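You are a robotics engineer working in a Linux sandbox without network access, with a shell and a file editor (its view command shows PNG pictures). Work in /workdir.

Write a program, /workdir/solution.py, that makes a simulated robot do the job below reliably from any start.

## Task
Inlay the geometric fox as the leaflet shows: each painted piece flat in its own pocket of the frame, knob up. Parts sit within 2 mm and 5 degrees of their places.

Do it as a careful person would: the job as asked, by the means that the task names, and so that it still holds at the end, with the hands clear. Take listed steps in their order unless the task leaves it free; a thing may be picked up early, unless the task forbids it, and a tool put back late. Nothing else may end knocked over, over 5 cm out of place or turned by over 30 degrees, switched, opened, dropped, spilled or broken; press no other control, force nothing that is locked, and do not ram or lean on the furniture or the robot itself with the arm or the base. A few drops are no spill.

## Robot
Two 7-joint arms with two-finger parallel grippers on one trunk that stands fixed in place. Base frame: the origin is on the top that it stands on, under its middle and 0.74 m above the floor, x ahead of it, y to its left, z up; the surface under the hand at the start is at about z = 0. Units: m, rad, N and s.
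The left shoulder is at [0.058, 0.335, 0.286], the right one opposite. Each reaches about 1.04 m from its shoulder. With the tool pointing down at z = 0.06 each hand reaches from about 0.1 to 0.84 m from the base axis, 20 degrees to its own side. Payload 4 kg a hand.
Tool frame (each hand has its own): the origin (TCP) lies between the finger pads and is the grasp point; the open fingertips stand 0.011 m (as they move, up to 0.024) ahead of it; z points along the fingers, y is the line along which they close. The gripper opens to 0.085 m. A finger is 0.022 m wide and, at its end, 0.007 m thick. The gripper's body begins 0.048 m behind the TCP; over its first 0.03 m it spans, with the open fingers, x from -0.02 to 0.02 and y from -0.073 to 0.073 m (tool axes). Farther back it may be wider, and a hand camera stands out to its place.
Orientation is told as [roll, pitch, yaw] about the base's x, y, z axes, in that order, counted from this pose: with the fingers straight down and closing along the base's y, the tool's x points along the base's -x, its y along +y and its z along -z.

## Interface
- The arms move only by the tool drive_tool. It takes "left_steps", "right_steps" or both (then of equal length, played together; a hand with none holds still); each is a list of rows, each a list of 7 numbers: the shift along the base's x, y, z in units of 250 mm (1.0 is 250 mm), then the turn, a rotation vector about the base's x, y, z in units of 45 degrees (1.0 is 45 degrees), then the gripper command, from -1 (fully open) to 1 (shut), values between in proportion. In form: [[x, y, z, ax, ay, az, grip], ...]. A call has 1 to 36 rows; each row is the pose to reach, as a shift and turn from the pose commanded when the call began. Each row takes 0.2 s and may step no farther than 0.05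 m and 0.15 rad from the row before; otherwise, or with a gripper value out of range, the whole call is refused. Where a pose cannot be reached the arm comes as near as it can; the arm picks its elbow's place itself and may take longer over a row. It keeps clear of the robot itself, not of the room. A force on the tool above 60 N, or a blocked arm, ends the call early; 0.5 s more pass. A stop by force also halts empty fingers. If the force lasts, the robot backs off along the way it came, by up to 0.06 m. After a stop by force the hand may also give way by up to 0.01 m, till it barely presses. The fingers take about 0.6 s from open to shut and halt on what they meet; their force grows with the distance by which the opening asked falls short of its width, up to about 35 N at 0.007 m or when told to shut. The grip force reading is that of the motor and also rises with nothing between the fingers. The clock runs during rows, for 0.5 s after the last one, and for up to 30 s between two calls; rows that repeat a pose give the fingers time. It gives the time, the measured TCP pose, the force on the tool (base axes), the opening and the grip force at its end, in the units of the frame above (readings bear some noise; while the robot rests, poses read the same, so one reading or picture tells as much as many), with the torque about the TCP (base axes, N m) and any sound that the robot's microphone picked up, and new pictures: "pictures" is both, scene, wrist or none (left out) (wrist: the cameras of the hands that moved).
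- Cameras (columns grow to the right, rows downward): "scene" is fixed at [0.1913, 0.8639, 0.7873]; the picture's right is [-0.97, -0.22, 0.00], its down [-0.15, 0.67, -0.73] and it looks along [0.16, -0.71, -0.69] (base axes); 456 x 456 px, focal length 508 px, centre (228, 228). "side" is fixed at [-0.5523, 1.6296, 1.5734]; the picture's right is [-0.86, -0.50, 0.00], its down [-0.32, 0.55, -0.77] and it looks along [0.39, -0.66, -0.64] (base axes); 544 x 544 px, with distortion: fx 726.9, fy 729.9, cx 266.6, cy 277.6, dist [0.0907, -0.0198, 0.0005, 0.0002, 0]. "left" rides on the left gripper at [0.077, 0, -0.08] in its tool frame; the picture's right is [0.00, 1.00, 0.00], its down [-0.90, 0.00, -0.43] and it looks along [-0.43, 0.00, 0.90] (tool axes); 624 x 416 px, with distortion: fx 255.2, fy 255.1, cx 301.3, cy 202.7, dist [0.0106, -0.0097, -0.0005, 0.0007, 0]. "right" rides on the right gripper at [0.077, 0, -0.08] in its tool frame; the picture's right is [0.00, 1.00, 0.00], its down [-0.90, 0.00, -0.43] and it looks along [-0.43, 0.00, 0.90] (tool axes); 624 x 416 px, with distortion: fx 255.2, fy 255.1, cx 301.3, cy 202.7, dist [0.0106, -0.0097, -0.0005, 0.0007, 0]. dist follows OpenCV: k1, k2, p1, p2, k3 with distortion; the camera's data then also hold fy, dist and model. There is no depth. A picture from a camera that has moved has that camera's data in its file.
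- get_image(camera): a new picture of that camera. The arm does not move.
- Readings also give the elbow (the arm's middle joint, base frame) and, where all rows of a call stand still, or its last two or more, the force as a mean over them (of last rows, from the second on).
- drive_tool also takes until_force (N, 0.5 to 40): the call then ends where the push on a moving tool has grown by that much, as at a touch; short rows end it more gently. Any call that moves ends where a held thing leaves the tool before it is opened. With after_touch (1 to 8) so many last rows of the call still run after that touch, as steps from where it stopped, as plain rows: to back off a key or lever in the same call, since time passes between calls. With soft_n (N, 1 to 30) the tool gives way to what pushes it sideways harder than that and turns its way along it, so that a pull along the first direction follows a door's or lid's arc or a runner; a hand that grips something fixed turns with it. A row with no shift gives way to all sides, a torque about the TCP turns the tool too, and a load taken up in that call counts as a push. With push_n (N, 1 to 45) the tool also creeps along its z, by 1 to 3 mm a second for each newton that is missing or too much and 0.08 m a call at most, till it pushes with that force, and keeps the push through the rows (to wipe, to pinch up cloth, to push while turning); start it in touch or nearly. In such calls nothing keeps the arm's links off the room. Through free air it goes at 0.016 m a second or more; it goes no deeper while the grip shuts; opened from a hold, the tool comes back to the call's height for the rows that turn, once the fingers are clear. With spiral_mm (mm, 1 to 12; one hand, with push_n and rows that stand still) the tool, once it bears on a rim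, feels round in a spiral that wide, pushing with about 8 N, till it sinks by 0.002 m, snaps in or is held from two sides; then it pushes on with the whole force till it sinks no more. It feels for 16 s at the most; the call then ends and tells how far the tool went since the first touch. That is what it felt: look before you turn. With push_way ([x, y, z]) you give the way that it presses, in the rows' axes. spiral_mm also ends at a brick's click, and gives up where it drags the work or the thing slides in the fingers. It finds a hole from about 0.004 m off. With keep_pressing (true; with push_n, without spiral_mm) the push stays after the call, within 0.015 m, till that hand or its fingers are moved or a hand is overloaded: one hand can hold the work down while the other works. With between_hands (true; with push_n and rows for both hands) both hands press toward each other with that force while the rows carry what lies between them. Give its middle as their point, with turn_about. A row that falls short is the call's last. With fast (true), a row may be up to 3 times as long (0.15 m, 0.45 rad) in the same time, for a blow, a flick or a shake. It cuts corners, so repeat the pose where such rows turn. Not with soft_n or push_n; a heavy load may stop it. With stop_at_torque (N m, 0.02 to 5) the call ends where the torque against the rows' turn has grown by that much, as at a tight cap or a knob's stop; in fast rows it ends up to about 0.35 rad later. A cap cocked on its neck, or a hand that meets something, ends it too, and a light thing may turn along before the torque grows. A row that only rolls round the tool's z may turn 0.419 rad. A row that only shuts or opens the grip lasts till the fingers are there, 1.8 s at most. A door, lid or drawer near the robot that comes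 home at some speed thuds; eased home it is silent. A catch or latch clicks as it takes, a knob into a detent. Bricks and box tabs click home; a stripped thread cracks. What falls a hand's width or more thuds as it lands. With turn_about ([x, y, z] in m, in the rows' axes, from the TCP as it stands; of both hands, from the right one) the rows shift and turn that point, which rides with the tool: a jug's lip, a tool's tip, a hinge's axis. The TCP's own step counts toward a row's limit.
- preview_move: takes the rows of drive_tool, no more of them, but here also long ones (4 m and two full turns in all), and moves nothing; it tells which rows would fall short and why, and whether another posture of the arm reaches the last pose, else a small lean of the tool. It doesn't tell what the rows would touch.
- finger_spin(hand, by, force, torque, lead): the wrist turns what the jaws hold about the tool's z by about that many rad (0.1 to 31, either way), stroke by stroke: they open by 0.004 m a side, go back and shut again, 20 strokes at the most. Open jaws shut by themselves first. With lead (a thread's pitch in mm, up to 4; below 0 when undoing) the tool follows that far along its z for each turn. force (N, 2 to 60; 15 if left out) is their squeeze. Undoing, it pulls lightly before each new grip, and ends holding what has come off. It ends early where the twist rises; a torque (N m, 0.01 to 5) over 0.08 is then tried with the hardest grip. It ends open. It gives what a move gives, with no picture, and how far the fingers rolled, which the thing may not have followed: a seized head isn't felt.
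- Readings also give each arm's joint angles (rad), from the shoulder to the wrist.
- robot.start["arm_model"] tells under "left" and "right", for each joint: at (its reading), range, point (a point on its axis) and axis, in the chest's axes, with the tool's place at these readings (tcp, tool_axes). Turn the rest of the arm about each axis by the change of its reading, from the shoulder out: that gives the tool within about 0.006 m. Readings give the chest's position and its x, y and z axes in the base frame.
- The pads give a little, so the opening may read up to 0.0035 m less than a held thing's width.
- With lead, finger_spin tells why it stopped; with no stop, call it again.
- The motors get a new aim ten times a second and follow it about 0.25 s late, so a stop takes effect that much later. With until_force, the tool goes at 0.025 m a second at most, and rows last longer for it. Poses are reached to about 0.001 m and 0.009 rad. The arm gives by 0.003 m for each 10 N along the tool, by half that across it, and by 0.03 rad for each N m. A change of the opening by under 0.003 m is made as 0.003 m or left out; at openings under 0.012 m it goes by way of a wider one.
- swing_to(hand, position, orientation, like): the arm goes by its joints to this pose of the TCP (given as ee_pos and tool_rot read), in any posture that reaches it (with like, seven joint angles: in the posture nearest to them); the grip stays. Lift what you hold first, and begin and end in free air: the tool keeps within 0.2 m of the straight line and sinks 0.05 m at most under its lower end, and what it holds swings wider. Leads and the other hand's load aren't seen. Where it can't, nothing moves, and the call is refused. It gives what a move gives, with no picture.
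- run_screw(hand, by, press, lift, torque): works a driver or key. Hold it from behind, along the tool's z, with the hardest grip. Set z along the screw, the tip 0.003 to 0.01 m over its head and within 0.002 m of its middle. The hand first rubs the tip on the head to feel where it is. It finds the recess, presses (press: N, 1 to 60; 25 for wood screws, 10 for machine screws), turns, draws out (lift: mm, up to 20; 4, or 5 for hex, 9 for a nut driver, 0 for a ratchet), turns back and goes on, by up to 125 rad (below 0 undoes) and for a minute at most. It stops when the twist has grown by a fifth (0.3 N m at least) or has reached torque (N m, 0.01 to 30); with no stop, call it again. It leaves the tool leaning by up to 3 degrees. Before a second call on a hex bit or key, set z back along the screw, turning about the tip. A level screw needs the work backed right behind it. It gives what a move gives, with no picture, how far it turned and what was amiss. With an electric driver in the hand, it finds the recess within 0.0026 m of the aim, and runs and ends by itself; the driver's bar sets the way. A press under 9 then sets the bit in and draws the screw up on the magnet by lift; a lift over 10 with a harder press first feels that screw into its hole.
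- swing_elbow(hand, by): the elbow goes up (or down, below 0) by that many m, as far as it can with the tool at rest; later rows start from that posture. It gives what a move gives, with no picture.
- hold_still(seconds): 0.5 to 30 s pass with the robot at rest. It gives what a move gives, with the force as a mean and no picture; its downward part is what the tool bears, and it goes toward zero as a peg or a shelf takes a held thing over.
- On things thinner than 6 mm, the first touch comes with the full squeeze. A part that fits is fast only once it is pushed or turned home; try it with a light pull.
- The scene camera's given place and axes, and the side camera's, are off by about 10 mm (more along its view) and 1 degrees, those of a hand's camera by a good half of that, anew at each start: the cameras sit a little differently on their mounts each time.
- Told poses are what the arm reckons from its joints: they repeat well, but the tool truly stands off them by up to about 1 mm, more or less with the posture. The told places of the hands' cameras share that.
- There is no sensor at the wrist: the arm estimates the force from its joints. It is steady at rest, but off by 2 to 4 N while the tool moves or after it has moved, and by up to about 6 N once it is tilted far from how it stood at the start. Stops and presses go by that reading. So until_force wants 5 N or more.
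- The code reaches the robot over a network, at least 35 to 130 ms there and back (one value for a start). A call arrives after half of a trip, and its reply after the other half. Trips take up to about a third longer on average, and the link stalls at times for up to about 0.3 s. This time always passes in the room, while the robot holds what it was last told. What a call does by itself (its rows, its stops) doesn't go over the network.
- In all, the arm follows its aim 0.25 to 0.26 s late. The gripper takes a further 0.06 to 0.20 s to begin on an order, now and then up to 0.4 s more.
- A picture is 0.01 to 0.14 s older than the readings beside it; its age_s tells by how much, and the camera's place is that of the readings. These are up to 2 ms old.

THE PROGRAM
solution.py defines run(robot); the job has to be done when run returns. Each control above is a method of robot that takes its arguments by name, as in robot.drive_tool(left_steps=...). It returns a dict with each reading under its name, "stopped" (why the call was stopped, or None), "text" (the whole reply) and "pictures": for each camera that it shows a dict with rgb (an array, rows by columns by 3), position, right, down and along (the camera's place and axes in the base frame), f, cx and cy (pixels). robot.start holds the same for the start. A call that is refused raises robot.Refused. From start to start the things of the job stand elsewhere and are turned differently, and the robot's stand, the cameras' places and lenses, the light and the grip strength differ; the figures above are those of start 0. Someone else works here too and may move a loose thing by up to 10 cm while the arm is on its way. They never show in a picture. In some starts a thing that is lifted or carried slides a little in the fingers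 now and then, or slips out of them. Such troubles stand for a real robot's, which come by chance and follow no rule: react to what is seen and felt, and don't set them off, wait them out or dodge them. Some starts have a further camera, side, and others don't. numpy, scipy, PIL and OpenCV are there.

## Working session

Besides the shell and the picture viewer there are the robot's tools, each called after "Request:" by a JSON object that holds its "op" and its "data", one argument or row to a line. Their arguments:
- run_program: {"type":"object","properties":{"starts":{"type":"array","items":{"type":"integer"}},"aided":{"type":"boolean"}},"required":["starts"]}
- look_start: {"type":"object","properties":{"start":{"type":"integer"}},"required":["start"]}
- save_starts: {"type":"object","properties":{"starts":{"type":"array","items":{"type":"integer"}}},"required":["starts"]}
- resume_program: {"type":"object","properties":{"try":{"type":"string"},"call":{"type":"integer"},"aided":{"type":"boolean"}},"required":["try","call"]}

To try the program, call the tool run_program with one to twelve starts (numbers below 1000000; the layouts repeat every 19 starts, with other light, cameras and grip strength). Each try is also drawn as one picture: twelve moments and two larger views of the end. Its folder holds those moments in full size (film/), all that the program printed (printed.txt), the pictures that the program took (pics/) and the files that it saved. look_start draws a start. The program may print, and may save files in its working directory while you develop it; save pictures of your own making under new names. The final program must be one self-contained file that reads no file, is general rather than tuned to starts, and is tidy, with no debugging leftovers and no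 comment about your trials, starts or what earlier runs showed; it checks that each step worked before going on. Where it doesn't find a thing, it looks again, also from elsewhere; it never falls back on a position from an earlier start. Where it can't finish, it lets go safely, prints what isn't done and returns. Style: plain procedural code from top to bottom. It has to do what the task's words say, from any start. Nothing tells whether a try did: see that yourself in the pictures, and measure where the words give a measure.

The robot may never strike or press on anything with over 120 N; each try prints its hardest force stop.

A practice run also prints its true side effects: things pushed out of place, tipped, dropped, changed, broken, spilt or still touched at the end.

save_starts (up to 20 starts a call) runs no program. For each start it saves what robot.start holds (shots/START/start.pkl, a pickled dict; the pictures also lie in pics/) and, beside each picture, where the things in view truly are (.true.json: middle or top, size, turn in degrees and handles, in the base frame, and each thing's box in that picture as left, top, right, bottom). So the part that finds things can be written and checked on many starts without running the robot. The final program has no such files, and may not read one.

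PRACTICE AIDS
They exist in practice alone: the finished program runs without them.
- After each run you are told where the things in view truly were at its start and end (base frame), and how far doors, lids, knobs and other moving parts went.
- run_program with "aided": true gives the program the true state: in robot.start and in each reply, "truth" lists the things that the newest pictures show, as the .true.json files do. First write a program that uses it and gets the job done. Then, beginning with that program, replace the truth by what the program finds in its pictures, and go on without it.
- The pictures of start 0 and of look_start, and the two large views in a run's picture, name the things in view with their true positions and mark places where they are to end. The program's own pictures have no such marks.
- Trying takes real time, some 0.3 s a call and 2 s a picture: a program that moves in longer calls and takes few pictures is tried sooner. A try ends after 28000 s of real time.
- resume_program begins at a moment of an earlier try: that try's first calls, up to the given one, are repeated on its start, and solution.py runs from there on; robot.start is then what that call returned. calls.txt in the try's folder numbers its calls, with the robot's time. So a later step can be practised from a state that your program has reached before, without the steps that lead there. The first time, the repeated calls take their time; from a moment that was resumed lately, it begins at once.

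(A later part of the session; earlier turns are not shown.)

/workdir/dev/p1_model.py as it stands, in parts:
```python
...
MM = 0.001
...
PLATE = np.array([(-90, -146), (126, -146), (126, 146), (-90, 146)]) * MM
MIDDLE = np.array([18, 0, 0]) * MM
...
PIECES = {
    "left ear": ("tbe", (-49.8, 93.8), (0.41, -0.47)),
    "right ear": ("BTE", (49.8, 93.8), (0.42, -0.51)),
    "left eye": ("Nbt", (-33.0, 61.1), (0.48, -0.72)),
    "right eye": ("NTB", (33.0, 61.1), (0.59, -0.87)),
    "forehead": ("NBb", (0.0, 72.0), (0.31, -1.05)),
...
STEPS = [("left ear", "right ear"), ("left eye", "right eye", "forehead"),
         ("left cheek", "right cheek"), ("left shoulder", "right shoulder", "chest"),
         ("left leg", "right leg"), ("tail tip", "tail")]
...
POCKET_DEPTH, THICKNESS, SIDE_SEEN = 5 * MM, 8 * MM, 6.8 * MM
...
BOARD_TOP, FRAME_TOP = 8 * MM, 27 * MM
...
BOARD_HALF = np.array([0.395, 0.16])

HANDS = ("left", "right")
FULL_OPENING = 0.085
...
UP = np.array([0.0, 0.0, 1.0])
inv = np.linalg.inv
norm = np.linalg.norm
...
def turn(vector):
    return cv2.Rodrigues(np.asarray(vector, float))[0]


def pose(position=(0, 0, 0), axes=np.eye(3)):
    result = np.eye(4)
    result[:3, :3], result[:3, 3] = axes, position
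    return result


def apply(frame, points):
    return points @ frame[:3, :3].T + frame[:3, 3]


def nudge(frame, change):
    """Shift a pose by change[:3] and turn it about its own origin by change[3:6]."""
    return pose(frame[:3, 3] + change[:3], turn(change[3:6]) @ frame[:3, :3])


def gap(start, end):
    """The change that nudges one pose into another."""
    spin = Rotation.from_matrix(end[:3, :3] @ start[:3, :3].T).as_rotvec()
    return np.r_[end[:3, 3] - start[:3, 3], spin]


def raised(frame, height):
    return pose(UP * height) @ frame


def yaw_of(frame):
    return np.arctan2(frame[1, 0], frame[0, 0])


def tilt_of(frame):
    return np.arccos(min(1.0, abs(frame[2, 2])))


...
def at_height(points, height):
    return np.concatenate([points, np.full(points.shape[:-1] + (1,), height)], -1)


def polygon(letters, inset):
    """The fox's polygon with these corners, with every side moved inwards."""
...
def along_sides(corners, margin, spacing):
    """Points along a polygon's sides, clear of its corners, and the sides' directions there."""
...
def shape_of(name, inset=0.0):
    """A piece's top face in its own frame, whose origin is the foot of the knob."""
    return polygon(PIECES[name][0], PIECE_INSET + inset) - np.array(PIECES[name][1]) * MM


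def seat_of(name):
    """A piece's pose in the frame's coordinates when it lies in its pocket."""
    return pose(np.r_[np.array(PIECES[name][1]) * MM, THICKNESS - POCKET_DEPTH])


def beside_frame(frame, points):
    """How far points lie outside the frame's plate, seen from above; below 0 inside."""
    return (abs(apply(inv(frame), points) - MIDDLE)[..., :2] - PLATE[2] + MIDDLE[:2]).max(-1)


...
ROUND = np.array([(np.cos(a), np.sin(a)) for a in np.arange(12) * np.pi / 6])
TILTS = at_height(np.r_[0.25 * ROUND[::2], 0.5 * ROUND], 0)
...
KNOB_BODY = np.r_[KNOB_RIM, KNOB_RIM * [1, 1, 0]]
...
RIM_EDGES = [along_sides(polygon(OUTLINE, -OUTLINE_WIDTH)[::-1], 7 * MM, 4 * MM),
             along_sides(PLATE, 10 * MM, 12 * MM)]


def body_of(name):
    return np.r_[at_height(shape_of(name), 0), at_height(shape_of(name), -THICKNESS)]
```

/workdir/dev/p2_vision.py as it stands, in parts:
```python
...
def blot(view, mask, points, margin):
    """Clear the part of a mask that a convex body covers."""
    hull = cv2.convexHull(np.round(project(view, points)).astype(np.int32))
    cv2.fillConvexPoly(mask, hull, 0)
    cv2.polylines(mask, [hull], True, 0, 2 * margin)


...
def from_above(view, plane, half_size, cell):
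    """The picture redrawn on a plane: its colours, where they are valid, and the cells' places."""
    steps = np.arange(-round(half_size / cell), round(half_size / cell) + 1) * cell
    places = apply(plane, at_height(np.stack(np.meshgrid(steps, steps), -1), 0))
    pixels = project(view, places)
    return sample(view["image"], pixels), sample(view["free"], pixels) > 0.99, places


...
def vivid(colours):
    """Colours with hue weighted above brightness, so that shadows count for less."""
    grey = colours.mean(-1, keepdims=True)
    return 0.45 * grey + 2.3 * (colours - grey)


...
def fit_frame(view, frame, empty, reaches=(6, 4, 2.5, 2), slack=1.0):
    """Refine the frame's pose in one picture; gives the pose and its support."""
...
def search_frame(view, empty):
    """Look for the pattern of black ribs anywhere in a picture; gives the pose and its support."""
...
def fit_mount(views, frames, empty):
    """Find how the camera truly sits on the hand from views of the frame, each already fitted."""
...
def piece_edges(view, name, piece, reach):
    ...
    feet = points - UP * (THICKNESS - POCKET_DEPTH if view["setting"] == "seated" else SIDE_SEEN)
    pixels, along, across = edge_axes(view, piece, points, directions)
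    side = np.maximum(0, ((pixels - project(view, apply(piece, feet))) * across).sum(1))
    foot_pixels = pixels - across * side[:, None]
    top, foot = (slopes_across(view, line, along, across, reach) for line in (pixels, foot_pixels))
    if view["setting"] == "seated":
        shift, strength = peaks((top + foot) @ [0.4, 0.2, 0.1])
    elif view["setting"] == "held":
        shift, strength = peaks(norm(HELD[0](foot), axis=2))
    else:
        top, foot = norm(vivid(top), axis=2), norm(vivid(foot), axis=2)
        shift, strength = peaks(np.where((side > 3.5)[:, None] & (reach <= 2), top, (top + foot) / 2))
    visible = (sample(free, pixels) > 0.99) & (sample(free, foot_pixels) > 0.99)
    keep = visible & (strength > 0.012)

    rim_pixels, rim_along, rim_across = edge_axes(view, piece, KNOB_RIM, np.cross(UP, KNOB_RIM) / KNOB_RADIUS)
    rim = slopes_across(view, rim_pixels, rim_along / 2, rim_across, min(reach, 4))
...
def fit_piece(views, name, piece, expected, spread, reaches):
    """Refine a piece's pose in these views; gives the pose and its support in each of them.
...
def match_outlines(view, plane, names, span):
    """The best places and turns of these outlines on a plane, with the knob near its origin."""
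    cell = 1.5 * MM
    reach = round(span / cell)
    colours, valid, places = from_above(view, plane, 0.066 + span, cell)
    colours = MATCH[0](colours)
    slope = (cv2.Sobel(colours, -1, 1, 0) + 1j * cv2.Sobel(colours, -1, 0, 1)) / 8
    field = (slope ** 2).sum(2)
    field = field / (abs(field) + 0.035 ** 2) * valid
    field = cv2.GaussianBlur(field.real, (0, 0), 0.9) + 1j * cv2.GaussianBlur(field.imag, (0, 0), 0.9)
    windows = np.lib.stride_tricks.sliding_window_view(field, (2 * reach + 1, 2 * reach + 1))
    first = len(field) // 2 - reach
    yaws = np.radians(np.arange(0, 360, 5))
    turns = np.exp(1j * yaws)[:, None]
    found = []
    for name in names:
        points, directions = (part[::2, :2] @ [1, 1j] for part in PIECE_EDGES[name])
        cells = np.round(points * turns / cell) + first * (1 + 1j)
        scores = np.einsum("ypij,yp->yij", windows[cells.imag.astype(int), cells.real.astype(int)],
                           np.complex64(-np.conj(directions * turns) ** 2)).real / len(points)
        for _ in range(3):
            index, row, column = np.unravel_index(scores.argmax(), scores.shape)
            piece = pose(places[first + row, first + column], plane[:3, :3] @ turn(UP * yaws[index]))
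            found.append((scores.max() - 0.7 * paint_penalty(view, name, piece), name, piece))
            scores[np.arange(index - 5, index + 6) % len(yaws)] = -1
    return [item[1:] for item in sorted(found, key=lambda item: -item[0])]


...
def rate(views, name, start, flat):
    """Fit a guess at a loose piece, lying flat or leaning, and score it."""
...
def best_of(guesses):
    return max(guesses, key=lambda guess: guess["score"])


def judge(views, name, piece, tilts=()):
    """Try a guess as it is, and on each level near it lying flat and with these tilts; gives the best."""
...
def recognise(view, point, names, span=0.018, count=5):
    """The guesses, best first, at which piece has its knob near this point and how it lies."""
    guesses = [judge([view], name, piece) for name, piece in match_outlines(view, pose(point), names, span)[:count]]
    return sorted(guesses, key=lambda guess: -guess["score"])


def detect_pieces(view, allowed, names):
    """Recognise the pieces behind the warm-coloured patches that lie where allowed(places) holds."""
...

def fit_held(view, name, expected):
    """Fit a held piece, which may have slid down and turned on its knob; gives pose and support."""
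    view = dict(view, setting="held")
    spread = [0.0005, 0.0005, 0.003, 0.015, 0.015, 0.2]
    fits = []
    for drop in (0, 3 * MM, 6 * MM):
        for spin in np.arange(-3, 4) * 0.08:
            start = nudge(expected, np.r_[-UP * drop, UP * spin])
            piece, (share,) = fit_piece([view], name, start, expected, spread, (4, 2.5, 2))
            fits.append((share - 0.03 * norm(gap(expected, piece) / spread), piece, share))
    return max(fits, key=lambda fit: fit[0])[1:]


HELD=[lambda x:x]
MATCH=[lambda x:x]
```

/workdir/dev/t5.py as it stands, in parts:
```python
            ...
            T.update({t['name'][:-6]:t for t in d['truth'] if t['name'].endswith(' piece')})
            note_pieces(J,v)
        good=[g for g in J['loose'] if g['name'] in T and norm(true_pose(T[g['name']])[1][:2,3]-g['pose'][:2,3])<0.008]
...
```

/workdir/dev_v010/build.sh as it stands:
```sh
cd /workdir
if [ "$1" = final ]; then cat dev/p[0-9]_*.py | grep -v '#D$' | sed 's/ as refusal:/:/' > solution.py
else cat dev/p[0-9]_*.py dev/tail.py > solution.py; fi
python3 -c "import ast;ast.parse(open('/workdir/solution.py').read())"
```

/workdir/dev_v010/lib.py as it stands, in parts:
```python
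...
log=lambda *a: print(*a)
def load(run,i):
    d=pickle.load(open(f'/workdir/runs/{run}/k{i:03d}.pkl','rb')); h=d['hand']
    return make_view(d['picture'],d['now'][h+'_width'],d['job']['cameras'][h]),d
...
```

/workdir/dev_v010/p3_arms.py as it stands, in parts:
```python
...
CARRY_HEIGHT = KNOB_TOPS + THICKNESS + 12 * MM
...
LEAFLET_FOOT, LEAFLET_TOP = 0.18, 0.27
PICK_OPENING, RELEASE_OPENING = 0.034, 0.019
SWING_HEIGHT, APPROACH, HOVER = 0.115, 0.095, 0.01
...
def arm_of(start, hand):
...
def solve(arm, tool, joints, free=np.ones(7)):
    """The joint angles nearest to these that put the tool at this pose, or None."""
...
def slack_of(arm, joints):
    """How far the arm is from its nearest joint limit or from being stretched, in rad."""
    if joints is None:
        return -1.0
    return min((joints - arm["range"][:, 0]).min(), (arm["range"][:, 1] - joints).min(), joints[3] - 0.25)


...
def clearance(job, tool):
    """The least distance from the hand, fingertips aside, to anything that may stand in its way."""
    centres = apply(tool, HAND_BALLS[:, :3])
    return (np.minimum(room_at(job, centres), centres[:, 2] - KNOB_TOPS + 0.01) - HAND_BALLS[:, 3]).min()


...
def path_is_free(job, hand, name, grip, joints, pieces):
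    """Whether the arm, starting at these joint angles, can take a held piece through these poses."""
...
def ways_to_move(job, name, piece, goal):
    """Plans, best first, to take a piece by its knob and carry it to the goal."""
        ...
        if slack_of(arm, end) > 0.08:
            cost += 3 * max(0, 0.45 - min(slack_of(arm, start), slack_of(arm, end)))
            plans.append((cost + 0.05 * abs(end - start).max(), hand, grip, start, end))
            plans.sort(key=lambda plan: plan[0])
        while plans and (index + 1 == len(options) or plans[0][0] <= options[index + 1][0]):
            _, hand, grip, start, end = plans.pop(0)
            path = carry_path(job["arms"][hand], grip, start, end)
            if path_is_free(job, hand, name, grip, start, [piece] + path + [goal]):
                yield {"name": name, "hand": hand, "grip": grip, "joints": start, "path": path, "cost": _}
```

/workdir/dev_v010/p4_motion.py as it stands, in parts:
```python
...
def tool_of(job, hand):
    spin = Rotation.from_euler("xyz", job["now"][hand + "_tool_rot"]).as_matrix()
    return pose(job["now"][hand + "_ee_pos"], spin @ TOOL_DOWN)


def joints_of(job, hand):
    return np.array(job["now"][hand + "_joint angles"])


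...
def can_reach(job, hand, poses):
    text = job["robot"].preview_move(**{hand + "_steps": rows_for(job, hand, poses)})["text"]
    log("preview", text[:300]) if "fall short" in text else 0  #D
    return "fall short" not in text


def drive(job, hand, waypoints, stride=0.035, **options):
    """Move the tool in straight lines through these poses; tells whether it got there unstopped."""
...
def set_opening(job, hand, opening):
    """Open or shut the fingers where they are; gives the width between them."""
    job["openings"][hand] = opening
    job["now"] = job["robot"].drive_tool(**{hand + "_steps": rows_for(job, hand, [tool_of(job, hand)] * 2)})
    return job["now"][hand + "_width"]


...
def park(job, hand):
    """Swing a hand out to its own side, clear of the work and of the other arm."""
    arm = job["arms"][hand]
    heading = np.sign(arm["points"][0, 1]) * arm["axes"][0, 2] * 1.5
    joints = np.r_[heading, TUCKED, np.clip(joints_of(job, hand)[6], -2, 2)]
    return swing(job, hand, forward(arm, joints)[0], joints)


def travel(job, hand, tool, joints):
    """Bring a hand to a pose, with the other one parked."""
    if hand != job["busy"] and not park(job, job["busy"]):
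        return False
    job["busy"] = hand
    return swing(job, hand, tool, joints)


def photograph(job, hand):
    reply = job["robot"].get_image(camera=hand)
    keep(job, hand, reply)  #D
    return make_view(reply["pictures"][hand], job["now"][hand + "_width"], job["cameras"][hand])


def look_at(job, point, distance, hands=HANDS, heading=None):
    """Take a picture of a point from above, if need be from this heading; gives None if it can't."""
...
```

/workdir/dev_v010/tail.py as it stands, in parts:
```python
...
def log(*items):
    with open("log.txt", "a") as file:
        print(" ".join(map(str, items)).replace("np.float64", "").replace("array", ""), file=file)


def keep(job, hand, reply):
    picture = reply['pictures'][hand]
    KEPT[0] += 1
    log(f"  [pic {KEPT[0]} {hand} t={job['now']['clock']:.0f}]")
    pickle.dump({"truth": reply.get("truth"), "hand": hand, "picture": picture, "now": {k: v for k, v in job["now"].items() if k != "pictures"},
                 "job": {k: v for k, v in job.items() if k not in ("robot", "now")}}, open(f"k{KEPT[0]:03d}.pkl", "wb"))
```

```bash
cd /workdir; python3 - <<'E'
p='dev/p2_vision.py'; s=open(p).read()
s=s.replace("HELD[0](foot)","foot").replace("HELD=[lambda x:x]\n","")
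open(p,'w').write(s)
E
cat > dev/p5_job.py <<'E'
# ---------------------------------------------------------------- finding the frame and the pieces

def without(view, bodies):
    """A view with these convex bodies left out."""
    view = dict(view, free=view["free"].copy())
    for body in bodies:
        blot(view, view["free"], body, 2)
    return view


def bodies_of(name, piece):
    return [apply(piece, body_of(name)), apply(piece, KNOB_BODY)]


def unplaced(job):
    return [name for name in PIECES if name not in job["placed"]]


def seat_in(job, name):
    return job["frame"] @ seat_of(name)


def seated_knobs(job, but=None):
    return [apply(seat_in(job, name), KNOB_BODY) for name in job["placed"] if name != but]


def see_frame(job, view):
    """Update the frame's pose from a view; tells whether the view shows the frame well enough."""
    seated = [body for name in job["placed"] for body in bodies_of(name, seat_in(job, name))]
    frame, share = fit_frame(without(view, seated), job["frame"], unplaced(job))
    if share < 0.6:
        frame, share = search_frame(view, unplaced(job))
        log("!! frame searched")  #D
    log(f"  frame {share:.2f}", gap(job["frame"], frame) * 1000)  #D
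    if share >= 0.6:
        job["frame"] = frame
    return share >= 0.6


def look_at_frame(job, point, distance):
    """Views of a place on the frame from two sides, each set right by the frame that it shows."""
    seen = []
    for side in (-1, 1):
        view = look_at(job, point + [0, 0.3 * side * distance, 0], distance, heading=0)
        if view and see_frame(job, view):
            seen.append((view, job["frame"]))
    return [dict(view, pose=job["frame"] @ inv(frame) @ view["pose"]) for view, frame in seen]


def calibrate(job, hand):
    """Find the frame, and from views all round it how this hand's camera sits and sees colour."""
    points = [job["board"][:3, 3]] + [np.array([0.33, y, FRAME_TOP]) for y in (-0.2, 0.2, 0.0, -0.35, 0.35)]
    for point in points:
        view = look_at(job, point, 0.34, [hand])
        frame, share = search_frame(view, PIECES) if view else (None, 0)
        if share > 0.6:
            break
    else:
        return False
    job["board"] = frame @ pose(MIDDLE)
    views, frames = [view], [frame]
    for heading, distance in ((0.0, 0.22), (1.6, 0.25), (3.1, 0.22), (-1.6, 0.25), (0.8, 0.3), (-2.4, 0.3)):
        view = look_at(job, job["board"][:3, 3], distance, [hand], heading)
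        frame, share = search_frame(view, PIECES) if view else (None, 0)
        if share > 0.6:
            views.append(view)
            frames.append(frame)
        if len(views) >= 5:
            mount, job["frame"], residual = fit_mount(views, frames, PIECES)
            log("mount", hand, gap(np.eye(4), mount) * 1000, f"{residual:.2f}", job["frame"][:3, 3], yaw_of(job["frame"]))  #D
            if residual < 0.6:
                white = job["cameras"][hand]["white"] * np.median(list(map(plate_white, views, frames)), 0)
                job["cameras"][hand] = {"white": white, "mount": mount, "calibrated": True}
                job["board"] = job["frame"] @ pose(MIDDLE)
                return True
    return False


def apart(one, other):
    """The distance between two poses, seen from above."""
    return norm((one - other)[:2, 3])


def forget(job, place, radius):
    job["loose"] = [guess for guess in job["loose"] if apart(guess["pose"], place) > radius]


def remember(job, guess):
    """Add a loose piece to those known; of two guesses at one place the better one stays."""
    if guess["score"] > DOUBTFUL and all(other["score"] < guess["score"] or apart(other["pose"], guess["pose"]) > 0.026
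                                         for other in job["loose"]):
        forget(job, guess["pose"], 0.026)
        job["loose"].append(guess)


def known(job, name, least):
    """The best guess at a loose piece, if it scores at least this; else None."""
    guesses = [guess for guess in job["loose"] if guess["name"] == name and guess["score"] >= least]
    return best_of(guesses) if guesses else None


def note_beside_frame(job, view):
    """Remember the loose pieces that a view shows beside the frame."""
    plate = apply(job["frame"], np.r_[at_height(PLATE, 0), at_height(PLATE, BOARD_TOP - FRAME_TOP)])
    middle = job["board"][:3, 3]

    def allowed(places):
        ahead, aside = places[..., 0] - middle[0], abs(places[..., 1] - middle[1])
        return (ahead < LEAFLET_FOOT + 0.12 * (aside > 0.23)) & (aside < BOARD_HALF[0] + 0.24)

    for guess in detect_pieces(without(view, [plate]), allowed, unplaced(job)):
        remember(job, guess)


def note_on_frame(job, views, name):
    """Remember this piece if the views show it lying on the frame or leaning on it."""
    knobs = seated_knobs(job)
    views = [without(view, knobs) for view in views]
    guesses = []
    for view in views:
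        plain = without(view, [apply(job["frame"], rib) for rib in RIBS])
        for tile in apply(job["frame"], TILES):
            guesses += [judge(views, name, piece) for _, piece in match_outlines(plain, pose(tile), [name], 0.045)]
    guesses = [guess for guess in sorted(guesses, key=lambda guess: -guess["score"])
               if all(apart(guess["pose"], seat_in(job, other)) > 0.01 for other in job["placed"])]
    guesses = [judge(views, name, guess["pose"], TILTS) for guess in guesses[:5]]
    log("  on frame", [(round(g["score"], 2), g["pose"][:3, 3].round(3).tolist(), round(tilt_of(g["pose"]), 2)) for g in guesses])  #D
    if guesses:
        remember(job, best_of(guesses))


def look_around(job, point, distance):
    view = look_at(job, np.r_[point[:2], BOARD_TOP], distance)
    if view:
        note_beside_frame(job, view)


def survey(job, shift):
    """Look over the board and the table round it for loose pieces."""
    x, y, _ = job["board"][:3, 3]
    half = [(x + 0.08, 0.26), (x + 0.08, 0.42), (x - 0.1, 0.42), (x - 0.1, 0.24)]
    points = ([(ahead, y + aside) for ahead, aside in half] + [(0.07, 0.17), (0.14, 0), (0.05, -0.17)]
              + [(ahead, y - aside) for ahead, aside in half[::-1]])
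    for point in points:
        look_around(job, np.add(point, shift), 0.28)
    log("survey", [(g["name"], round(g["score"], 2), g["pose"][:3, 3].round(3).tolist()) for g in job["loose"]])  #D


def find(job, name, point):
    """Search ever more widely for a piece, from where it was last; gives the best guess, or None."""
    if not known(job, name, SURE) and beside_frame(job["frame"], point) > -0.02:
        look_around(job, point, 0.24)
    if not known(job, name, SURE):
        note_on_frame(job, look_at_frame(job, apply(job["frame"], MIDDLE), 0.26), name)
    return known(job, name, DOUBTFUL)


def examine(job, views, earlier):
    """The best guess, from all these close views, at the piece that lies where an earlier one has it."""
    views = [without(view, seated_knobs(job)) for view in views]
    guesses = [earlier] + recognise(views[0], earlier["pose"][:3, 3], unplaced(job), 0.012)
    best = best_of([judge(views, guess["name"], guess["pose"]) for guess in guesses])
    if best["score"] < 0.85:
        best = best_of([best] + [judge(views, guess["name"], guess["pose"], TILTS) for guess in (earlier, best)])
    log("  examine", [(best["name"], round(best["score"], 2), best["flat"])], best["pose"][:3, 3] * 1000, f"yaw {np.degrees(yaw_of(best['pose'])):.1f} tilt {np.degrees(tilt_of(best['pose'])):.1f}")  #D
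    return best


def is_seated(job, views, name):
    """Whether these views show a piece flat in its pocket."""
    seat, body = seat_in(job, name), body_of(name)
    views = [dict(without(view, seated_knobs(job, name)), setting="seated") for view in views]
    piece, shares = fit_piece(views, name, seat, seat, [0.002, 0.002, 0.003, 0.1, 0.1, 0.05], (4, 3, 2, 2))
    off = abs(apply(piece, body) - apply(seat, body)).max()
    log(f"  seated {name} {np.round(shares, 2)} {off * 1000:.1f}", gap(seat_of(name), inv(job["frame"]) @ piece) * 1000)  #D
    return len(views) > 1 and np.mean(shares) > 0.75 and off < 2.5 * MM


# ---------------------------------------------------------------- taking a piece and laying it in

def shift_tool(job, hand, view, targets, stride, **options):
    """Drive the tool through poses that were worked out in a view taken where it stands."""
    return drive(job, hand, [nudge(tool_of(job, hand), gap(view["tool"], target)) for target in targets],
                 stride, **options)


def let_go(job, hand, opening):
    """Open the fingers and draw the hand straight back."""
    set_opening(job, hand, opening)
    drive(job, hand, [tool_of(job, hand) @ pose(-UP * APPROACH)])


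def is_holding(job, hand):
    return job["openings"][hand] == 0 and job["now"][hand + "_width"] > 0.006


def set_down(job, hand):
    """Lower whatever the fingers hold until it touches."""
    if is_holding(job, hand):
        drive(job, hand, [raised(tool_of(job, hand), -CARRY_HEIGHT)], 0.003, until_force=6)


def approach(job, guess, skip):
    """Bring a hand over a piece in a way that also reaches its pocket; gives the plan, or None."""
    goal = seat_in(job, guess["name"])
    plans = list(islice(ways_to_move(job, guess["name"], guess["pose"], goal), 16))
    for plan in plans[skip:] + plans[:skip]:
        hand, grip = plan["hand"], plan["grip"]
        arm, at_knob = job["arms"][hand], guess["pose"] @ grip
        above = at_knob @ pose([-0.045, 0, -APPROACH - 0.005])
        if clearance(job, above) < 0.008:
            above = at_knob @ pose([0, 0, -APPROACH - 0.02])
        joints = solve(arm, above, plan["joints"], np.arange(7) != 2)
        log(" plan", hand, f"lean {tilt_of(grip):.2f}", plan["joints"])  #D
        if (slack_of(arm, joints) > 0.05 and travel(job, hand, above, joints)
                and can_reach(job, hand, [at_knob] + [piece @ grip for piece in plan["path"] + [goal]])):
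            return plan
    log("!! no plan", len(plans))  #D
    return None


def close_in(job, plan, guess):
    """Bring the open fingers round a piece's knob, checking it twice; gives the last guess, or None."""
    hand, views = plan["hand"], []
    set_opening(job, hand, PICK_OPENING)
    for distance, stride, options in ((0.032, 0.035, {}), (0, 0.005, {"until_force": 10})):
        views.append(photograph(job, hand))
        expected, guess = guess["pose"], examine(job, views, guess)
        forget(job, expected, 0.02)
        remember(job, guess)
        if (guess["score"] < DOUBTFUL or guess["name"] != plan["name"] or norm(gap(expected, guess["pose"])[3:]) > 0.25
                or not shift_tool(job, hand, views[-1], [guess["pose"] @ plan["grip"] @ pose(-UP * distance)],
                                  stride, **options)):
            return None
    return guess


def grasp(job, plan, guess):
    """Shut the fingers on a piece's knob and measure how they hold it; tells whether they do."""
    hand = plan["hand"]
    width = set_opening(job, hand, 0)
    log(f"  width {width * 1000:.1f}", job["now"][hand + "_force"])  #D
    forget(job, guess["pose"], 0.02)
    if not 0.008 < width < 0.016:
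        return False
    view = dict(photograph(job, hand), setting="held")
    spread = [0.001, 0.001, 0.0003, 0.005, 0.005, 0.05] if guess["flat"] else [0.001] * 3 + [0.03] * 3
    piece, (share,) = fit_piece([view], plan["name"], guess["pose"], guess["pose"], spread, (3, 2, 2))
    log(f"  grasped {share:.2f}", gap(inv(plan["grip"]), inv(view["tool"]) @ guess["pose"]) * 1000, gap(inv(plan["grip"]), inv(view["tool"]) @ piece) * 1000)  #D
    plan["held"] = inv(view["tool"]) @ piece if share > 0.6 else inv(plan["grip"])
    return True


def carry(job, plan):
    """Lift the held piece and take it over its pocket; tells whether it got there."""
    hand, tool = plan["hand"], tool_of(job, plan["hand"])
    lift = max(0.02, CARRY_HEIGHT - (tool @ plan["held"])[2, 3])
    return (drive(job, hand, [raised(tool, lift)], 0.02)
            and drive(job, hand, [piece @ plan["grip"] for piece in plan["path"]])
            and not forced_drop(job, plan)  #D
            and is_holding(job, hand))


def lay_in(job, plan):
    """Line the held piece up with its pocket, both seen in one view, and lower it; tells whether it could."""
    hand, name = plan["hand"], plan["name"]
    for attempt in range(6):
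        view = photograph(job, hand)
        piece, share = fit_held(view, name, view["tool"] @ plan["held"])
        log(f"  held {share:.2f}", gap(plan["held"], inv(view["tool"]) @ piece) * 1000)  #D
        if share < 0.4 or not is_holding(job, hand) or not see_frame(job, without(view, bodies_of(name, piece))):
            return False
        log("  off seat", gap(seat_of(name), inv(job["frame"]) @ piece) * 1000)  #D
        target = raised(seat_in(job, name), HOVER) @ inv(piece) @ view["tool"]
        error = gap(view["tool"], target)
        if attempt == 5 or (norm(error[:2]) < 0.7 * MM and abs(error[2]) < 4 * MM and norm(error[3:]) < 0.014):
            break
        if not shift_tool(job, hand, view, [raised(target, max(0, -error[2] - 0.006)), target], 0.005, until_force=12):
            return False
    bottom = tool_of(job, hand)[2, 3] + error[2] + 0.3 * MM - HOVER
    shift_tool(job, hand, view, [target, raised(target, 0.3 * MM - HOVER)], 0.0015, until_force=8)
    short = tool_of(job, hand)[2, 3] - bottom
    log(f"  down {short * 1000:.1f}", job["now"][hand + "_force"])  #D
    if short > 1.5 * MM and not job["now"]["stopped"]:
        drive(job, hand, [raised(tool_of(job, hand), short - 1 * MM)])
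    return True


def check(job, names, distance):
    """Look at these pieces in the frame; any that is not flat in its pocket counts as loose again."""
    views = look_at_frame(job, np.mean([seat_in(job, name)[:3, 3] for name in names], 0), distance)
    for name in names:
        if not is_seated(job, views, name):
            job["placed"].remove(name)
            if views:
                remember(job, examine(job, views, {"name": name, "pose": raised(seat_in(job, name), 3 * MM)}))


def inlay(job, guess, skip):
    """One go at taking a loose piece to its pocket; gives the place where the piece was last."""
    name, point = guess["name"], guess["pose"][:3, 3]
    plan = approach(job, guess, skip)
    if plan is None:
        forget(job, guess["pose"], 0.02)
        return point
    hand, guess = plan["hand"], close_in(job, plan, guess)
    if guess is None or not grasp(job, plan, guess):
        let_go(job, hand, PICK_OPENING)
        return point
    if not (carry(job, plan) and lay_in(job, plan)):
        set_down(job, hand)
    piece = tool_of(job, hand) @ plan["held"]
    let_go(job, hand, RELEASE_OPENING)
    if apart(piece, seat_in(job, name)) < 0.01:
        job["placed"].append(name)
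        check(job, [name], 0.21)
    return piece[:3, 3]


def place(job, name):
    """Keep at a piece until it is in its pocket; tells whether it is."""
    guess = known(job, name, DOUBTFUL)
    point = (guess["pose"] if guess else job["board"])[:3, 3]
    for attempt in range(10):
        guess = find(job, name, point)
        guess = rescue(job, name, guess)  #D
        log("==", name, attempt, job["now"]["clock"], guess and round(guess["score"], 2))  #D
        if guess:
            point = inlay(job, guess, attempt // 2 * 3)
        if name in job["placed"]:
            return True
        if not guess or (attempt % 3 == 2 and not known(job, name, SURE)):
            survey(job, 0.05 * ROUND[5 * attempt % 12])
    return False


def run(robot):
    job = {"robot": robot, "now": robot.start, "arms": {hand: arm_of(robot.start, hand) for hand in HANDS},
           "cameras": {hand: {"white": np.full(3, 200.0), "mount": np.eye(4), "calibrated": False} for hand in HANDS},
           "openings": dict.fromkeys(HANDS, FULL_OPENING), "busy": "left", "frame": None,
           "board": pose([0.3, 0, FRAME_TOP]), "loose": [], "placed": []}
    if calibrate(job, "right") and calibrate(job, "left"):
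        survey(job, (0, 0))
        for _ in range(3):
            if not unplaced(job) or not all(place(job, name) for name in unplaced(job)):
                break
            check(job, list(PIECES), 0.3)
    park(job, job["busy"])
    print("Not in place: " + ", ".join(unplaced(job)) + "." if unplaced(job) else "The fox is inlaid.")
E
python3 - <<'E'
p='/workdir/dev/p1_model.py'; s=open(p).read()
s=s.replace('''             along_sides(PLATE, 10 * MM, 12 * MM)]
''','''             along_sides(PLATE, 10 * MM, 12 * MM)]
RIBS = [np.array([(*outline[corner], height) for outline in outlines for corner in (side - 1, side)
                  for height in (0, -POCKET_DEPTH)])
        for outlines in [(polygon(letters, -2 * MM), polygon(letters, 2.5 * MM)) for letters, _, _ in PIECES.values()]
        for side in range(len(outlines[0]))]
TILES = MIDDLE + [(x, y, 4 * MM) for x in (-0.085, 0, 0.085) for y in (-0.1275, -0.0425, 0.0425, 0.1275)]
''')
s=s.replace('''HANDS = ("left", "right")''','''DOUBTFUL, SURE = 0.5, 0.7

HANDS = ("left", "right")''')
open(p,'w').write(s)
p='/workdir/dev/p3_arms.py'; s=open(p).read()
s=s.replace(', "cost": _}','}')
open(p,'w').write(s)
E
cat >> dev/tail.py <<'E'
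    job["truth"] = reply.get("truth")


DROPS = 0.0
DROPPED = set()


def forced_drop(job, plan):
    hand, name = plan["hand"], plan["name"]
    rng = np.random.default_rng(int(job["now"]["clock"] * 1000))
    if name in DROPPED or rng.random() >= DROPS:
        DROPPED.add(name)
        return False
    DROPPED.add(name)
    for _ in range(30):
        spot = apply(job["frame"], np.array([rng.uniform(-0.1, 0.135), rng.uniform(-0.155, 0.13), 0]))
        piece = pose(np.r_[spot[:2], CARRY_HEIGHT], turn(UP * (yaw_of(job["frame"]) + rng.uniform(-0.8, 0.8))))
        way = np.r_[ROUND[rng.integers(12)], 0] * 0.05
        poses = [pose(way * k) @ piece for k in (-1, 0, 1)]
        if path_is_free(job, hand, name, plan["grip"], joints_of(job, hand), [plan["path"][-1]] + poses):
            break
    else:
        return False
    drive(job, hand, [poses[0] @ plan["grip"]])
    job["openings"][hand] = 0.03
    drive(job, hand, [poses[2] @ plan["grip"]], 0.03)
    log("!! forced drop", name, spot)
    return True


def rescue(job, name, guess):
    truth = [t for t in job.get("truth") or [] if t["name"] == name + " piece"]
    if not DROPS or not truth or name not in DROPPED:
        return guess
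    t = truth[0]
    outline = shape_of(name)
    axes = turn(UP * np.radians(t["yaw"]))
    piece = pose(np.array(t["centre"]) - axes @ np.r_[(outline.min(0) + outline.max(0)) / 2, 0.004], axes)
    good = guess and apart(guess["pose"], piece) < 0.008 and abs(np.degrees(tilt_of(guess["pose"])) - t["tilt"]) < 8
    log("!! found" if good else "!! MISSED", name, t["centre"], t["yaw"], t["tilt"], guess and (round(guess["score"], 2), round(np.degrees(tilt_of(guess["pose"])))))
    if good or (guess and apart(guess["pose"], piece) < 0.008):
        return guess
    views = look_at_frame(job, piece[:3, 3], 0.2)
    guess = judge(views, name, piece, TILTS) if views else {"name": name, "pose": piece, "flat": True}
    guess["score"] = 0.9
    remember(job, guess)
    return guess
E
sed -i 's/note_pieces/note_beside_frame/' dev/t5.py
cat > /tmp/a.py <<'E'
import sys,time; sys.path.insert(0,'/workdir/dev')
from lib import *
import lib
run='010_start0'
for f in (lambda x:x, vivid):
  lib.MATCH[0]=f
  for ids,name in (((31,32),'right ear'),((31,),'right ear'),((32,),'right ear'),((229,231),'right ear'),((229,231),'chest'),((229,231),'left cheek'),((229,231),'left shoulder'),((229,231),'right shoulder')):
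    vs=[load(run,i) for i in ids]; J=dict(vs[0][1]['job'],loose=[]); t=time.time()
    print(name,[(t['centre'],t['tilt']) for t in vs[0][1]['truth'] if t['name']==name+' piece'])
    note_on_frame(J,[v for v,_ in vs],name); print('   ',time.time()-t)
E
python3 /tmp/a.py 2>&1 | sed 's/np.float64//g'
```

```text
right ear [([0.375, 0.126, 0.039], 0)]
  on frame [((0.25), [0.416, 0.131, 0.048], (0.4)), ((0.42), [0.351, 0.079, 0.025], (0.4)), ((0.29), [0.413, 0.13, 0.043], (0.21)), ((0.3), [0.419, 0.134, 0.031], (0.47)), ((0.34), [0.419, 0.134, 0.038], (0.0))]
    14.720656633377075
right ear [([0.375, 0.126, 0.039], 0)]
  on frame [((0.46), [0.349, 0.073, 0.023], (0.15)), ((0.55), [0.35, 0.078, 0.03], (0.0)), ((0.33), [0.419, 0.134, 0.038], (0.0)), ((0.27), [0.412, 0.133, 0.04], (0.43)), ((0.28), [0.351, 0.135, 0.047], (0.52))]
    6.046324729919434
right ear [([0.375, 0.126, 0.039], 0)]
  on frame [((0.25), [0.414, 0.133, 0.042], (0.19)), ((0.3), [0.334, 0.103, 0.039], (0.31)), ((0.26), [0.438, -0.032, 0.043], (0.21)), ((0.23), [0.438, -0.034, 0.04], (0.17)), ((0.23), [0.416, 0.134, 0.027], (0.42))]
    5.556797504425049
right ear [([0.359, 0.128, 0.039], 0)]
  on frame [((0.39), [0.344, 0.108, 0.038], (0.0)), ((0.41), [0.323, 0.146, 0.043], (0.67)), ((0.41), [0.324, 0.148, 0.036], (0.64)), ((0.31), [0.432, 0.171, 0.041], (0.57)), ((0.35), [0.388, 0.117, 0.047], (0.45))]
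    14.918046236038208
chest [([0.321, 0.102, 0.041], 12)]
  on frame [((0.43), [0.332, 0.108, 0.045], (0.47)), ((0.37), [0.439, 0.172, 0.043], (0.37)), ((0.32), [0.394, 0.176, 0.023], (0.26)), ((0.3), [0.441, 0.185, 0.008], (0.0)), ((0.29), [0.441, 0.185, 0.008], (0.0))]
    13.569110631942749
left cheek [([0.391, 0.151, 0.043], 20)]
  on frame [((0.4), [0.468, -0.007, 0.03], (0.0)), ((0.4), [0.468, -0.007, 0.03], (0.0)), ((0.45), [0.391, 0.179, 0.027], (0.58)), ((0.32), [0.428, -0.007, 0.03], (0.0)), ((0.32), [0.428, -0.007, 0.03], (0.0))]
    16.251211643218994
left shoulder [([0.331, 0.145, 0.045], 17)]
  on frame [((0.8), [0.342, 0.145, 0.041], (0.3)), ((0.8), [0.342, 0.144, 0.042], (0.3)), ((0.33), [0.357, 0.104, 0.035], (0.0)), ((0.32), [0.357, 0.104, 0.035], (0.0)), ((0.32), [0.357, 0.103, 0.038], (0.0))]
    15.974468231201172
right shoulder [([0.34, 0.072, 0.041], 15)]
  on frame [((0.48), [0.341, 0.137, 0.042], (0.39)), ((0.38), [0.345, 0.142, 0.026], (0.61)), ((0.34), [0.371, 0.126, 0.038], (0.0)), ((0.34), [0.371, 0.126, 0.038], (0.0)), ((0.27), [0.365, 0.138, 0.044], (0.37))]
    17.455023527145386
right ear [([0.375, 0.126, 0.039], 0)]
  on frame [((0.6), [0.383, 0.121, 0.054], (0.54)), ((0.36), [0.349, 0.073, 0.022], (0.16)), ((0.25), [0.416, 0.131, 0.048], (0.4)), ((0.29), [0.413, 0.13, 0.043], (0.21)), ((0.3), [0.419, 0.134, 0.031], (0.47))]
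    14.403563499450684
right ear [([0.375, 0.126, 0.039], 0)]
  on frame [((0.59), [0.383, 0.12, 0.058], (0.55)), ((0.42), [0.348, 0.074, 0.016], (0.06)), ((0.24), [0.415, 0.131, 0.045], (0.52)), ((0.28), [0.351, 0.135, 0.047], (0.52)), ((0.3), [0.347, 0.111, 0.045], (0.23))]
    4.86008882522583
right ear [([0.375, 0.126, 0.039], 0)]
  on frame [((0.25), [0.414, 0.133, 0.042], (0.19)), ((0.3), [0.332, 0.103, 0.03], (0.0)), ((0.26), [0.438, -0.032, 0.043], (0.21)), ((0.23), [0.438, -0.034, 0.04], (0.17)), ((0.25), [0.418, -0.033, 0.043], (0.19))]
    6.43205451965332
right ear [([0.359, 0.128, 0.039], 0)]
  on frame [((0.47), [0.342, 0.14, 0.047], (0.49)), ((0.48), [0.342, 0.14, 0.046], (0.49)), ((0.5), [0.329, 0.148, 0.042], (0.38)), ((0.41), [0.342, 0.141, 0.046], (0.44)), ((0.42), [0.342, 0.142, 0.042], (0.44))]
    16.716087818145752
chest [([0.321, 0.102, 0.041], 12)]
  on frame [((0.4), [0.436, 0.166, 0.039], (0.18)), ((0.34), [0.328, 0.114, 0.016], (0.0)), ((0.43), [0.332, 0.108, 0.045], (0.47)), ((0.37), [0.439, 0.172, 0.043], (0.37)), ((0.3), [0.434, 0.18, 0.023], (0.22))]
    16.84557819366455
left cheek [([0.391, 0.151, 0.043], 20)]
  on frame [((0.4), [0.468, -0.007, 0.03], (0.0)), ((0.4), [0.468, -0.007, 0.03], (0.0)), ((0.45), [0.391, 0.179, 0.027], (0.58)), ((0.37), [0.363, 0.135, 0.038], (0.29)), ((0.32), [0.428, -0.007, 0.03], (0.0))]
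    16.742910623550415
left shoulder [([0.331, 0.145, 0.045], 17)]
  on frame [((0.8), [0.342, 0.144, 0.042], (0.3)), ((0.82), [0.341, 0.145, 0.041], (0.3)), ((0.33), [0.357, 0.104, 0.035], (0.0)), ((0.32), [0.357, 0.103, 0.038], (0.0)), ((0.36), [0.326, 0.154, 0.027], (0.5))]
    15.514609813690186
right shoulder [([0.34, 0.072, 0.041], 15)]
  on frame [((0.48), [0.341, 0.137, 0.042], (0.39)), ((0.4), [0.345, 0.142, 0.026], (0.62)), ((0.34), [0.315, 0.148, 0.038], (0.0)), ((0.33), [0.372, 0.126, 0.035], (0.33)), ((0.33), [0.372, 0.126, 0.035], (0.33))]
    17.64768624305725
```

```bash
cd /workdir; python3 - <<'E'
p='/workdir/dev/p1_model.py'; s=open(p).read()
a=s.index('RIBS = ['); b=s.index('\n\ndef body_of')
s=s[:a]+s[b:]
open(p,'w').write(s)

p='/workdir/dev/p2_vision.py'; s=open(p).read()
s=s.replace("MATCH=[lambda x:x]\n","").replace("    colours = MATCH[0](colours)\n    slope = (cv2.Sobel(colours, -1, 1, 0) + 1j * cv2.Sobel(colours, -1, 0, 1)) / 8","    slope = (cv2.Sobel(vivid(colours), -1, 1, 0) + 1j * cv2.Sobel(vivid(colours), -1, 0, 1)) / 8")
s=s.replace('''def fit_held(''','''def changed_patches(view, before):
    """The patches on and round the frame, largest first, that look different than in an earlier view."""
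    cell = 1 * MM
    (now, valid, places), (then, was_valid, _) = (
        from_above(each, each["frame"] @ pose(MIDDLE), 0.19, cell) for each in (view, before))
    valid &= was_valid & (beside_frame(view["frame"], places) < 0.035)
    now, then = (np.log(cv2.GaussianBlur(colours, (0, 0), 1) + 0.08) for colours in (now, then))
    now -= np.median((now - then)[valid], 0)
    near = np.ones((3, 3), np.uint8)
    change = (now - np.clip(now, cv2.erode(then, near), cv2.dilate(then, near)))
    changed = np.uint8(valid & (norm(vivid(change), axis=2) > 0.1))
    changed = cv2.morphologyEx(cv2.morphologyEx(changed, cv2.MORPH_OPEN, near), cv2.MORPH_CLOSE, np.ones((9, 9), np.uint8))
    count, labels, sizes, _ = cv2.connectedComponentsWithStats(changed)
    largest = sorted(range(1, count), key=lambda label: -sizes[label, cv2.CC_STAT_AREA])
    return [places[labels == label] for label in largest if sizes[label, cv2.CC_STAT_AREA] * cell ** 2 > 3e-4]


def fit_held(''')
open(p,'w').write(s)

p='/workdir/dev/p5_job.py'; s=open(p).read()
a=s.index('def look_at_frame('); b=s.index('def calibrate(')
s=s[:a]+'''def overview(job):
    """Views of the whole frame from two fixed places, each set right by the frame that it shows."""
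    views = []
    for side in (-1, 1):
        for hands in (["right"], HANDS):
            view = look_at(job, apply(job["frame"], MIDDLE + [0, 0.075 * side, 0]), 0.25, hands, -np.pi / 2)
            if view and see_frame(job, view):
                views.append(dict(view, frame=job["frame"]))
                break
    return [dict(view, frame=job["frame"], pose=job["frame"] @ inv(view["frame"]) @ view["pose"]) for view in views]


'''+s[b:]
a=s.index('def note_on_frame('); b=s.index('def look_around(')
s=s[:a]+'''def note_on_frame(job, views, name):
    """Remember this piece if it lies where the frame has changed since the last piece went in."""
    knobs, guesses = seated_knobs(job), []
    views = [without(view, knobs) for view in views]
    for view, before in zip(views, job["before"]):
        for patch in changed_patches(view, before)[:2]:
            rest = np.ones_like(view["free"])
            blot(view, rest, patch, 3)
            inside, middle, eye = dict(view, free=view["free"] * (1 - rest)), patch.mean(0), view["pose"][:3, 3]
            middle += (eye - middle) * 0.01 / (eye - middle)[2]
            guesses += [rate(views, name, piece, False) for tilt in [np.zeros(3), *TILTS[6::2]]
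                        for _, piece in match_outlines(inside, pose(middle, turn(tilt)), [name], 0.027)]
    guesses = [guess for guess in sorted(guesses, key=lambda guess: -guess["score"])
               if all(apart(guess["pose"], seat_in(job, other)) > 0.01 for other in job["placed"])]
    guesses = [judge(views, name, guess["pose"], TILTS) for guess in guesses[:4]]
    log("  on frame", [(round(g["score"], 2), g["pose"][:3, 3].round(3).tolist(), round(tilt_of(g["pose"]), 2)) for g in guesses])  #D
    if guesses:
        remember(job, best_of(guesses))


'''+s[b:]
s=s.replace('''note_on_frame(job, look_at_frame(job, apply(job["frame"], MIDDLE), 0.26), name)''','''note_on_frame(job, overview(job), name)''')
a=s.index('def check('); b=s.index('def inlay(')
s=s[:a]+'''def check(job):
    """Look at the pieces in the frame; any that is not flat in its pocket counts as loose again."""
    views = overview(job)
    unseated = [name for name in job["placed"] if not is_seated(job, views, name)]
    job["placed"] = [name for name in job["placed"] if name not in unseated]
    if not unseated:
        job["before"] = views
    elif views:
        for name in unseated:
            remember(job, examine(job, views, {"name": name, "pose": raised(seat_in(job, name), 3 * MM)}))


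'''+s[b:]
s=s.replace("        check(job, [name], 0.21)\n","        check(job)\n")
s=s.replace('''        for _ in range(3):
            if not unplaced(job) or not all(place(job, name) for name in unplaced(job)):
                break
            check(job, list(PIECES), 0.3)
''','''        job["before"] = overview(job)
        for _ in range(2 * len(PIECES)):
            if not unplaced(job) or not place(job, unplaced(job)[0]):
                break
''')
s=s.replace('''    log(f"  seated {name} {np.round(shares, 2)} {off * 1000:.1f}", gap''','''    job.setdefault("stats", []).append((name, shares, off))  #D
    if name == job["placed"][-1] or off > 1.8 * MM or np.mean(shares) < 0.85: log(f"  seated {name} {np.round(shares, 2)} {off * 1000:.1f}", gap''')
open(p,'w').write(s)
p='/workdir/dev/tail.py'; s=open(p).read()
s=s.replace('views = look_at_frame(job, piece[:3, 3], 0.2)','views = overview(job)')
s=s.replace('if k not in ("robot", "now")}','if k not in ("robot", "now", "before", "stats", "truth")}')
s=s.replace('DROPS = 0.0','DROPS = 1.0')
open(p,'w').write(s)
E
sh dev/build.sh; cat > /tmp/a.py <<'E'
import sys,time; sys.path.insert(0,'/workdir/dev')
from lib import *
import lib
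print(list(PIECES)==list(sum(STEPS,())))
# feasibility of the overview poses in all layouts
import re
print(open('/workdir/dev/t2.py').read())
E
python3 /tmp/a.py
```

```text
True
exec(open('/workdir/dev/lib.py').read()); exec(open('/workdir/dev/layouts.py').read())
import time,sys
for k,T in layouts().items():
    st=pickle.load(open(f'shots/{k}/start.pkl','rb'))
    c=T['fox frame']['centre']; R=turn(UP*np.radians(T['fox frame']['yaw']))
    F=pose(np.r_[c[:2],FRAME_TOP]-R@MIDDLE,R)
    loose=[dict(zip(('name','pose'),true_pose(t))) for n,t in T.items() if 'piece' in n]
    job=dict(arms={h:arm_of(st,h) for h in HANDS},frame=F,board=F@pose(MIDDLE),loose=loose,placed=[],busy='right')
    s=f'{k}:'; t0=time.time()
    for n in sum(STEPS,()):
        g=[x for x in loose if x['name']==n][0]
        p=next(ways_to_move(job,n,g['pose'],F@seat_of(n)),None)
        if p is None: s+=f" [{n} NONE {g['pose'][:2,3]}]"
        else:
            job['busy']=p['hand']
            if p['cost']>1.0: s+=f" [{n} {p['hand'][0]} {g['pose'][:2,3].round(2)} lean{tilt_of(p['grip']):.2f} sw{p['joints'][2]:.1f} c{p['cost']:.1f}]"
        loose.remove(g) if False else job.update(loose=[x for x in job['loose'] if x is not g]); job['placed'].append(n)
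    print(s,round(time.time()-t0,1),flush=True)
```

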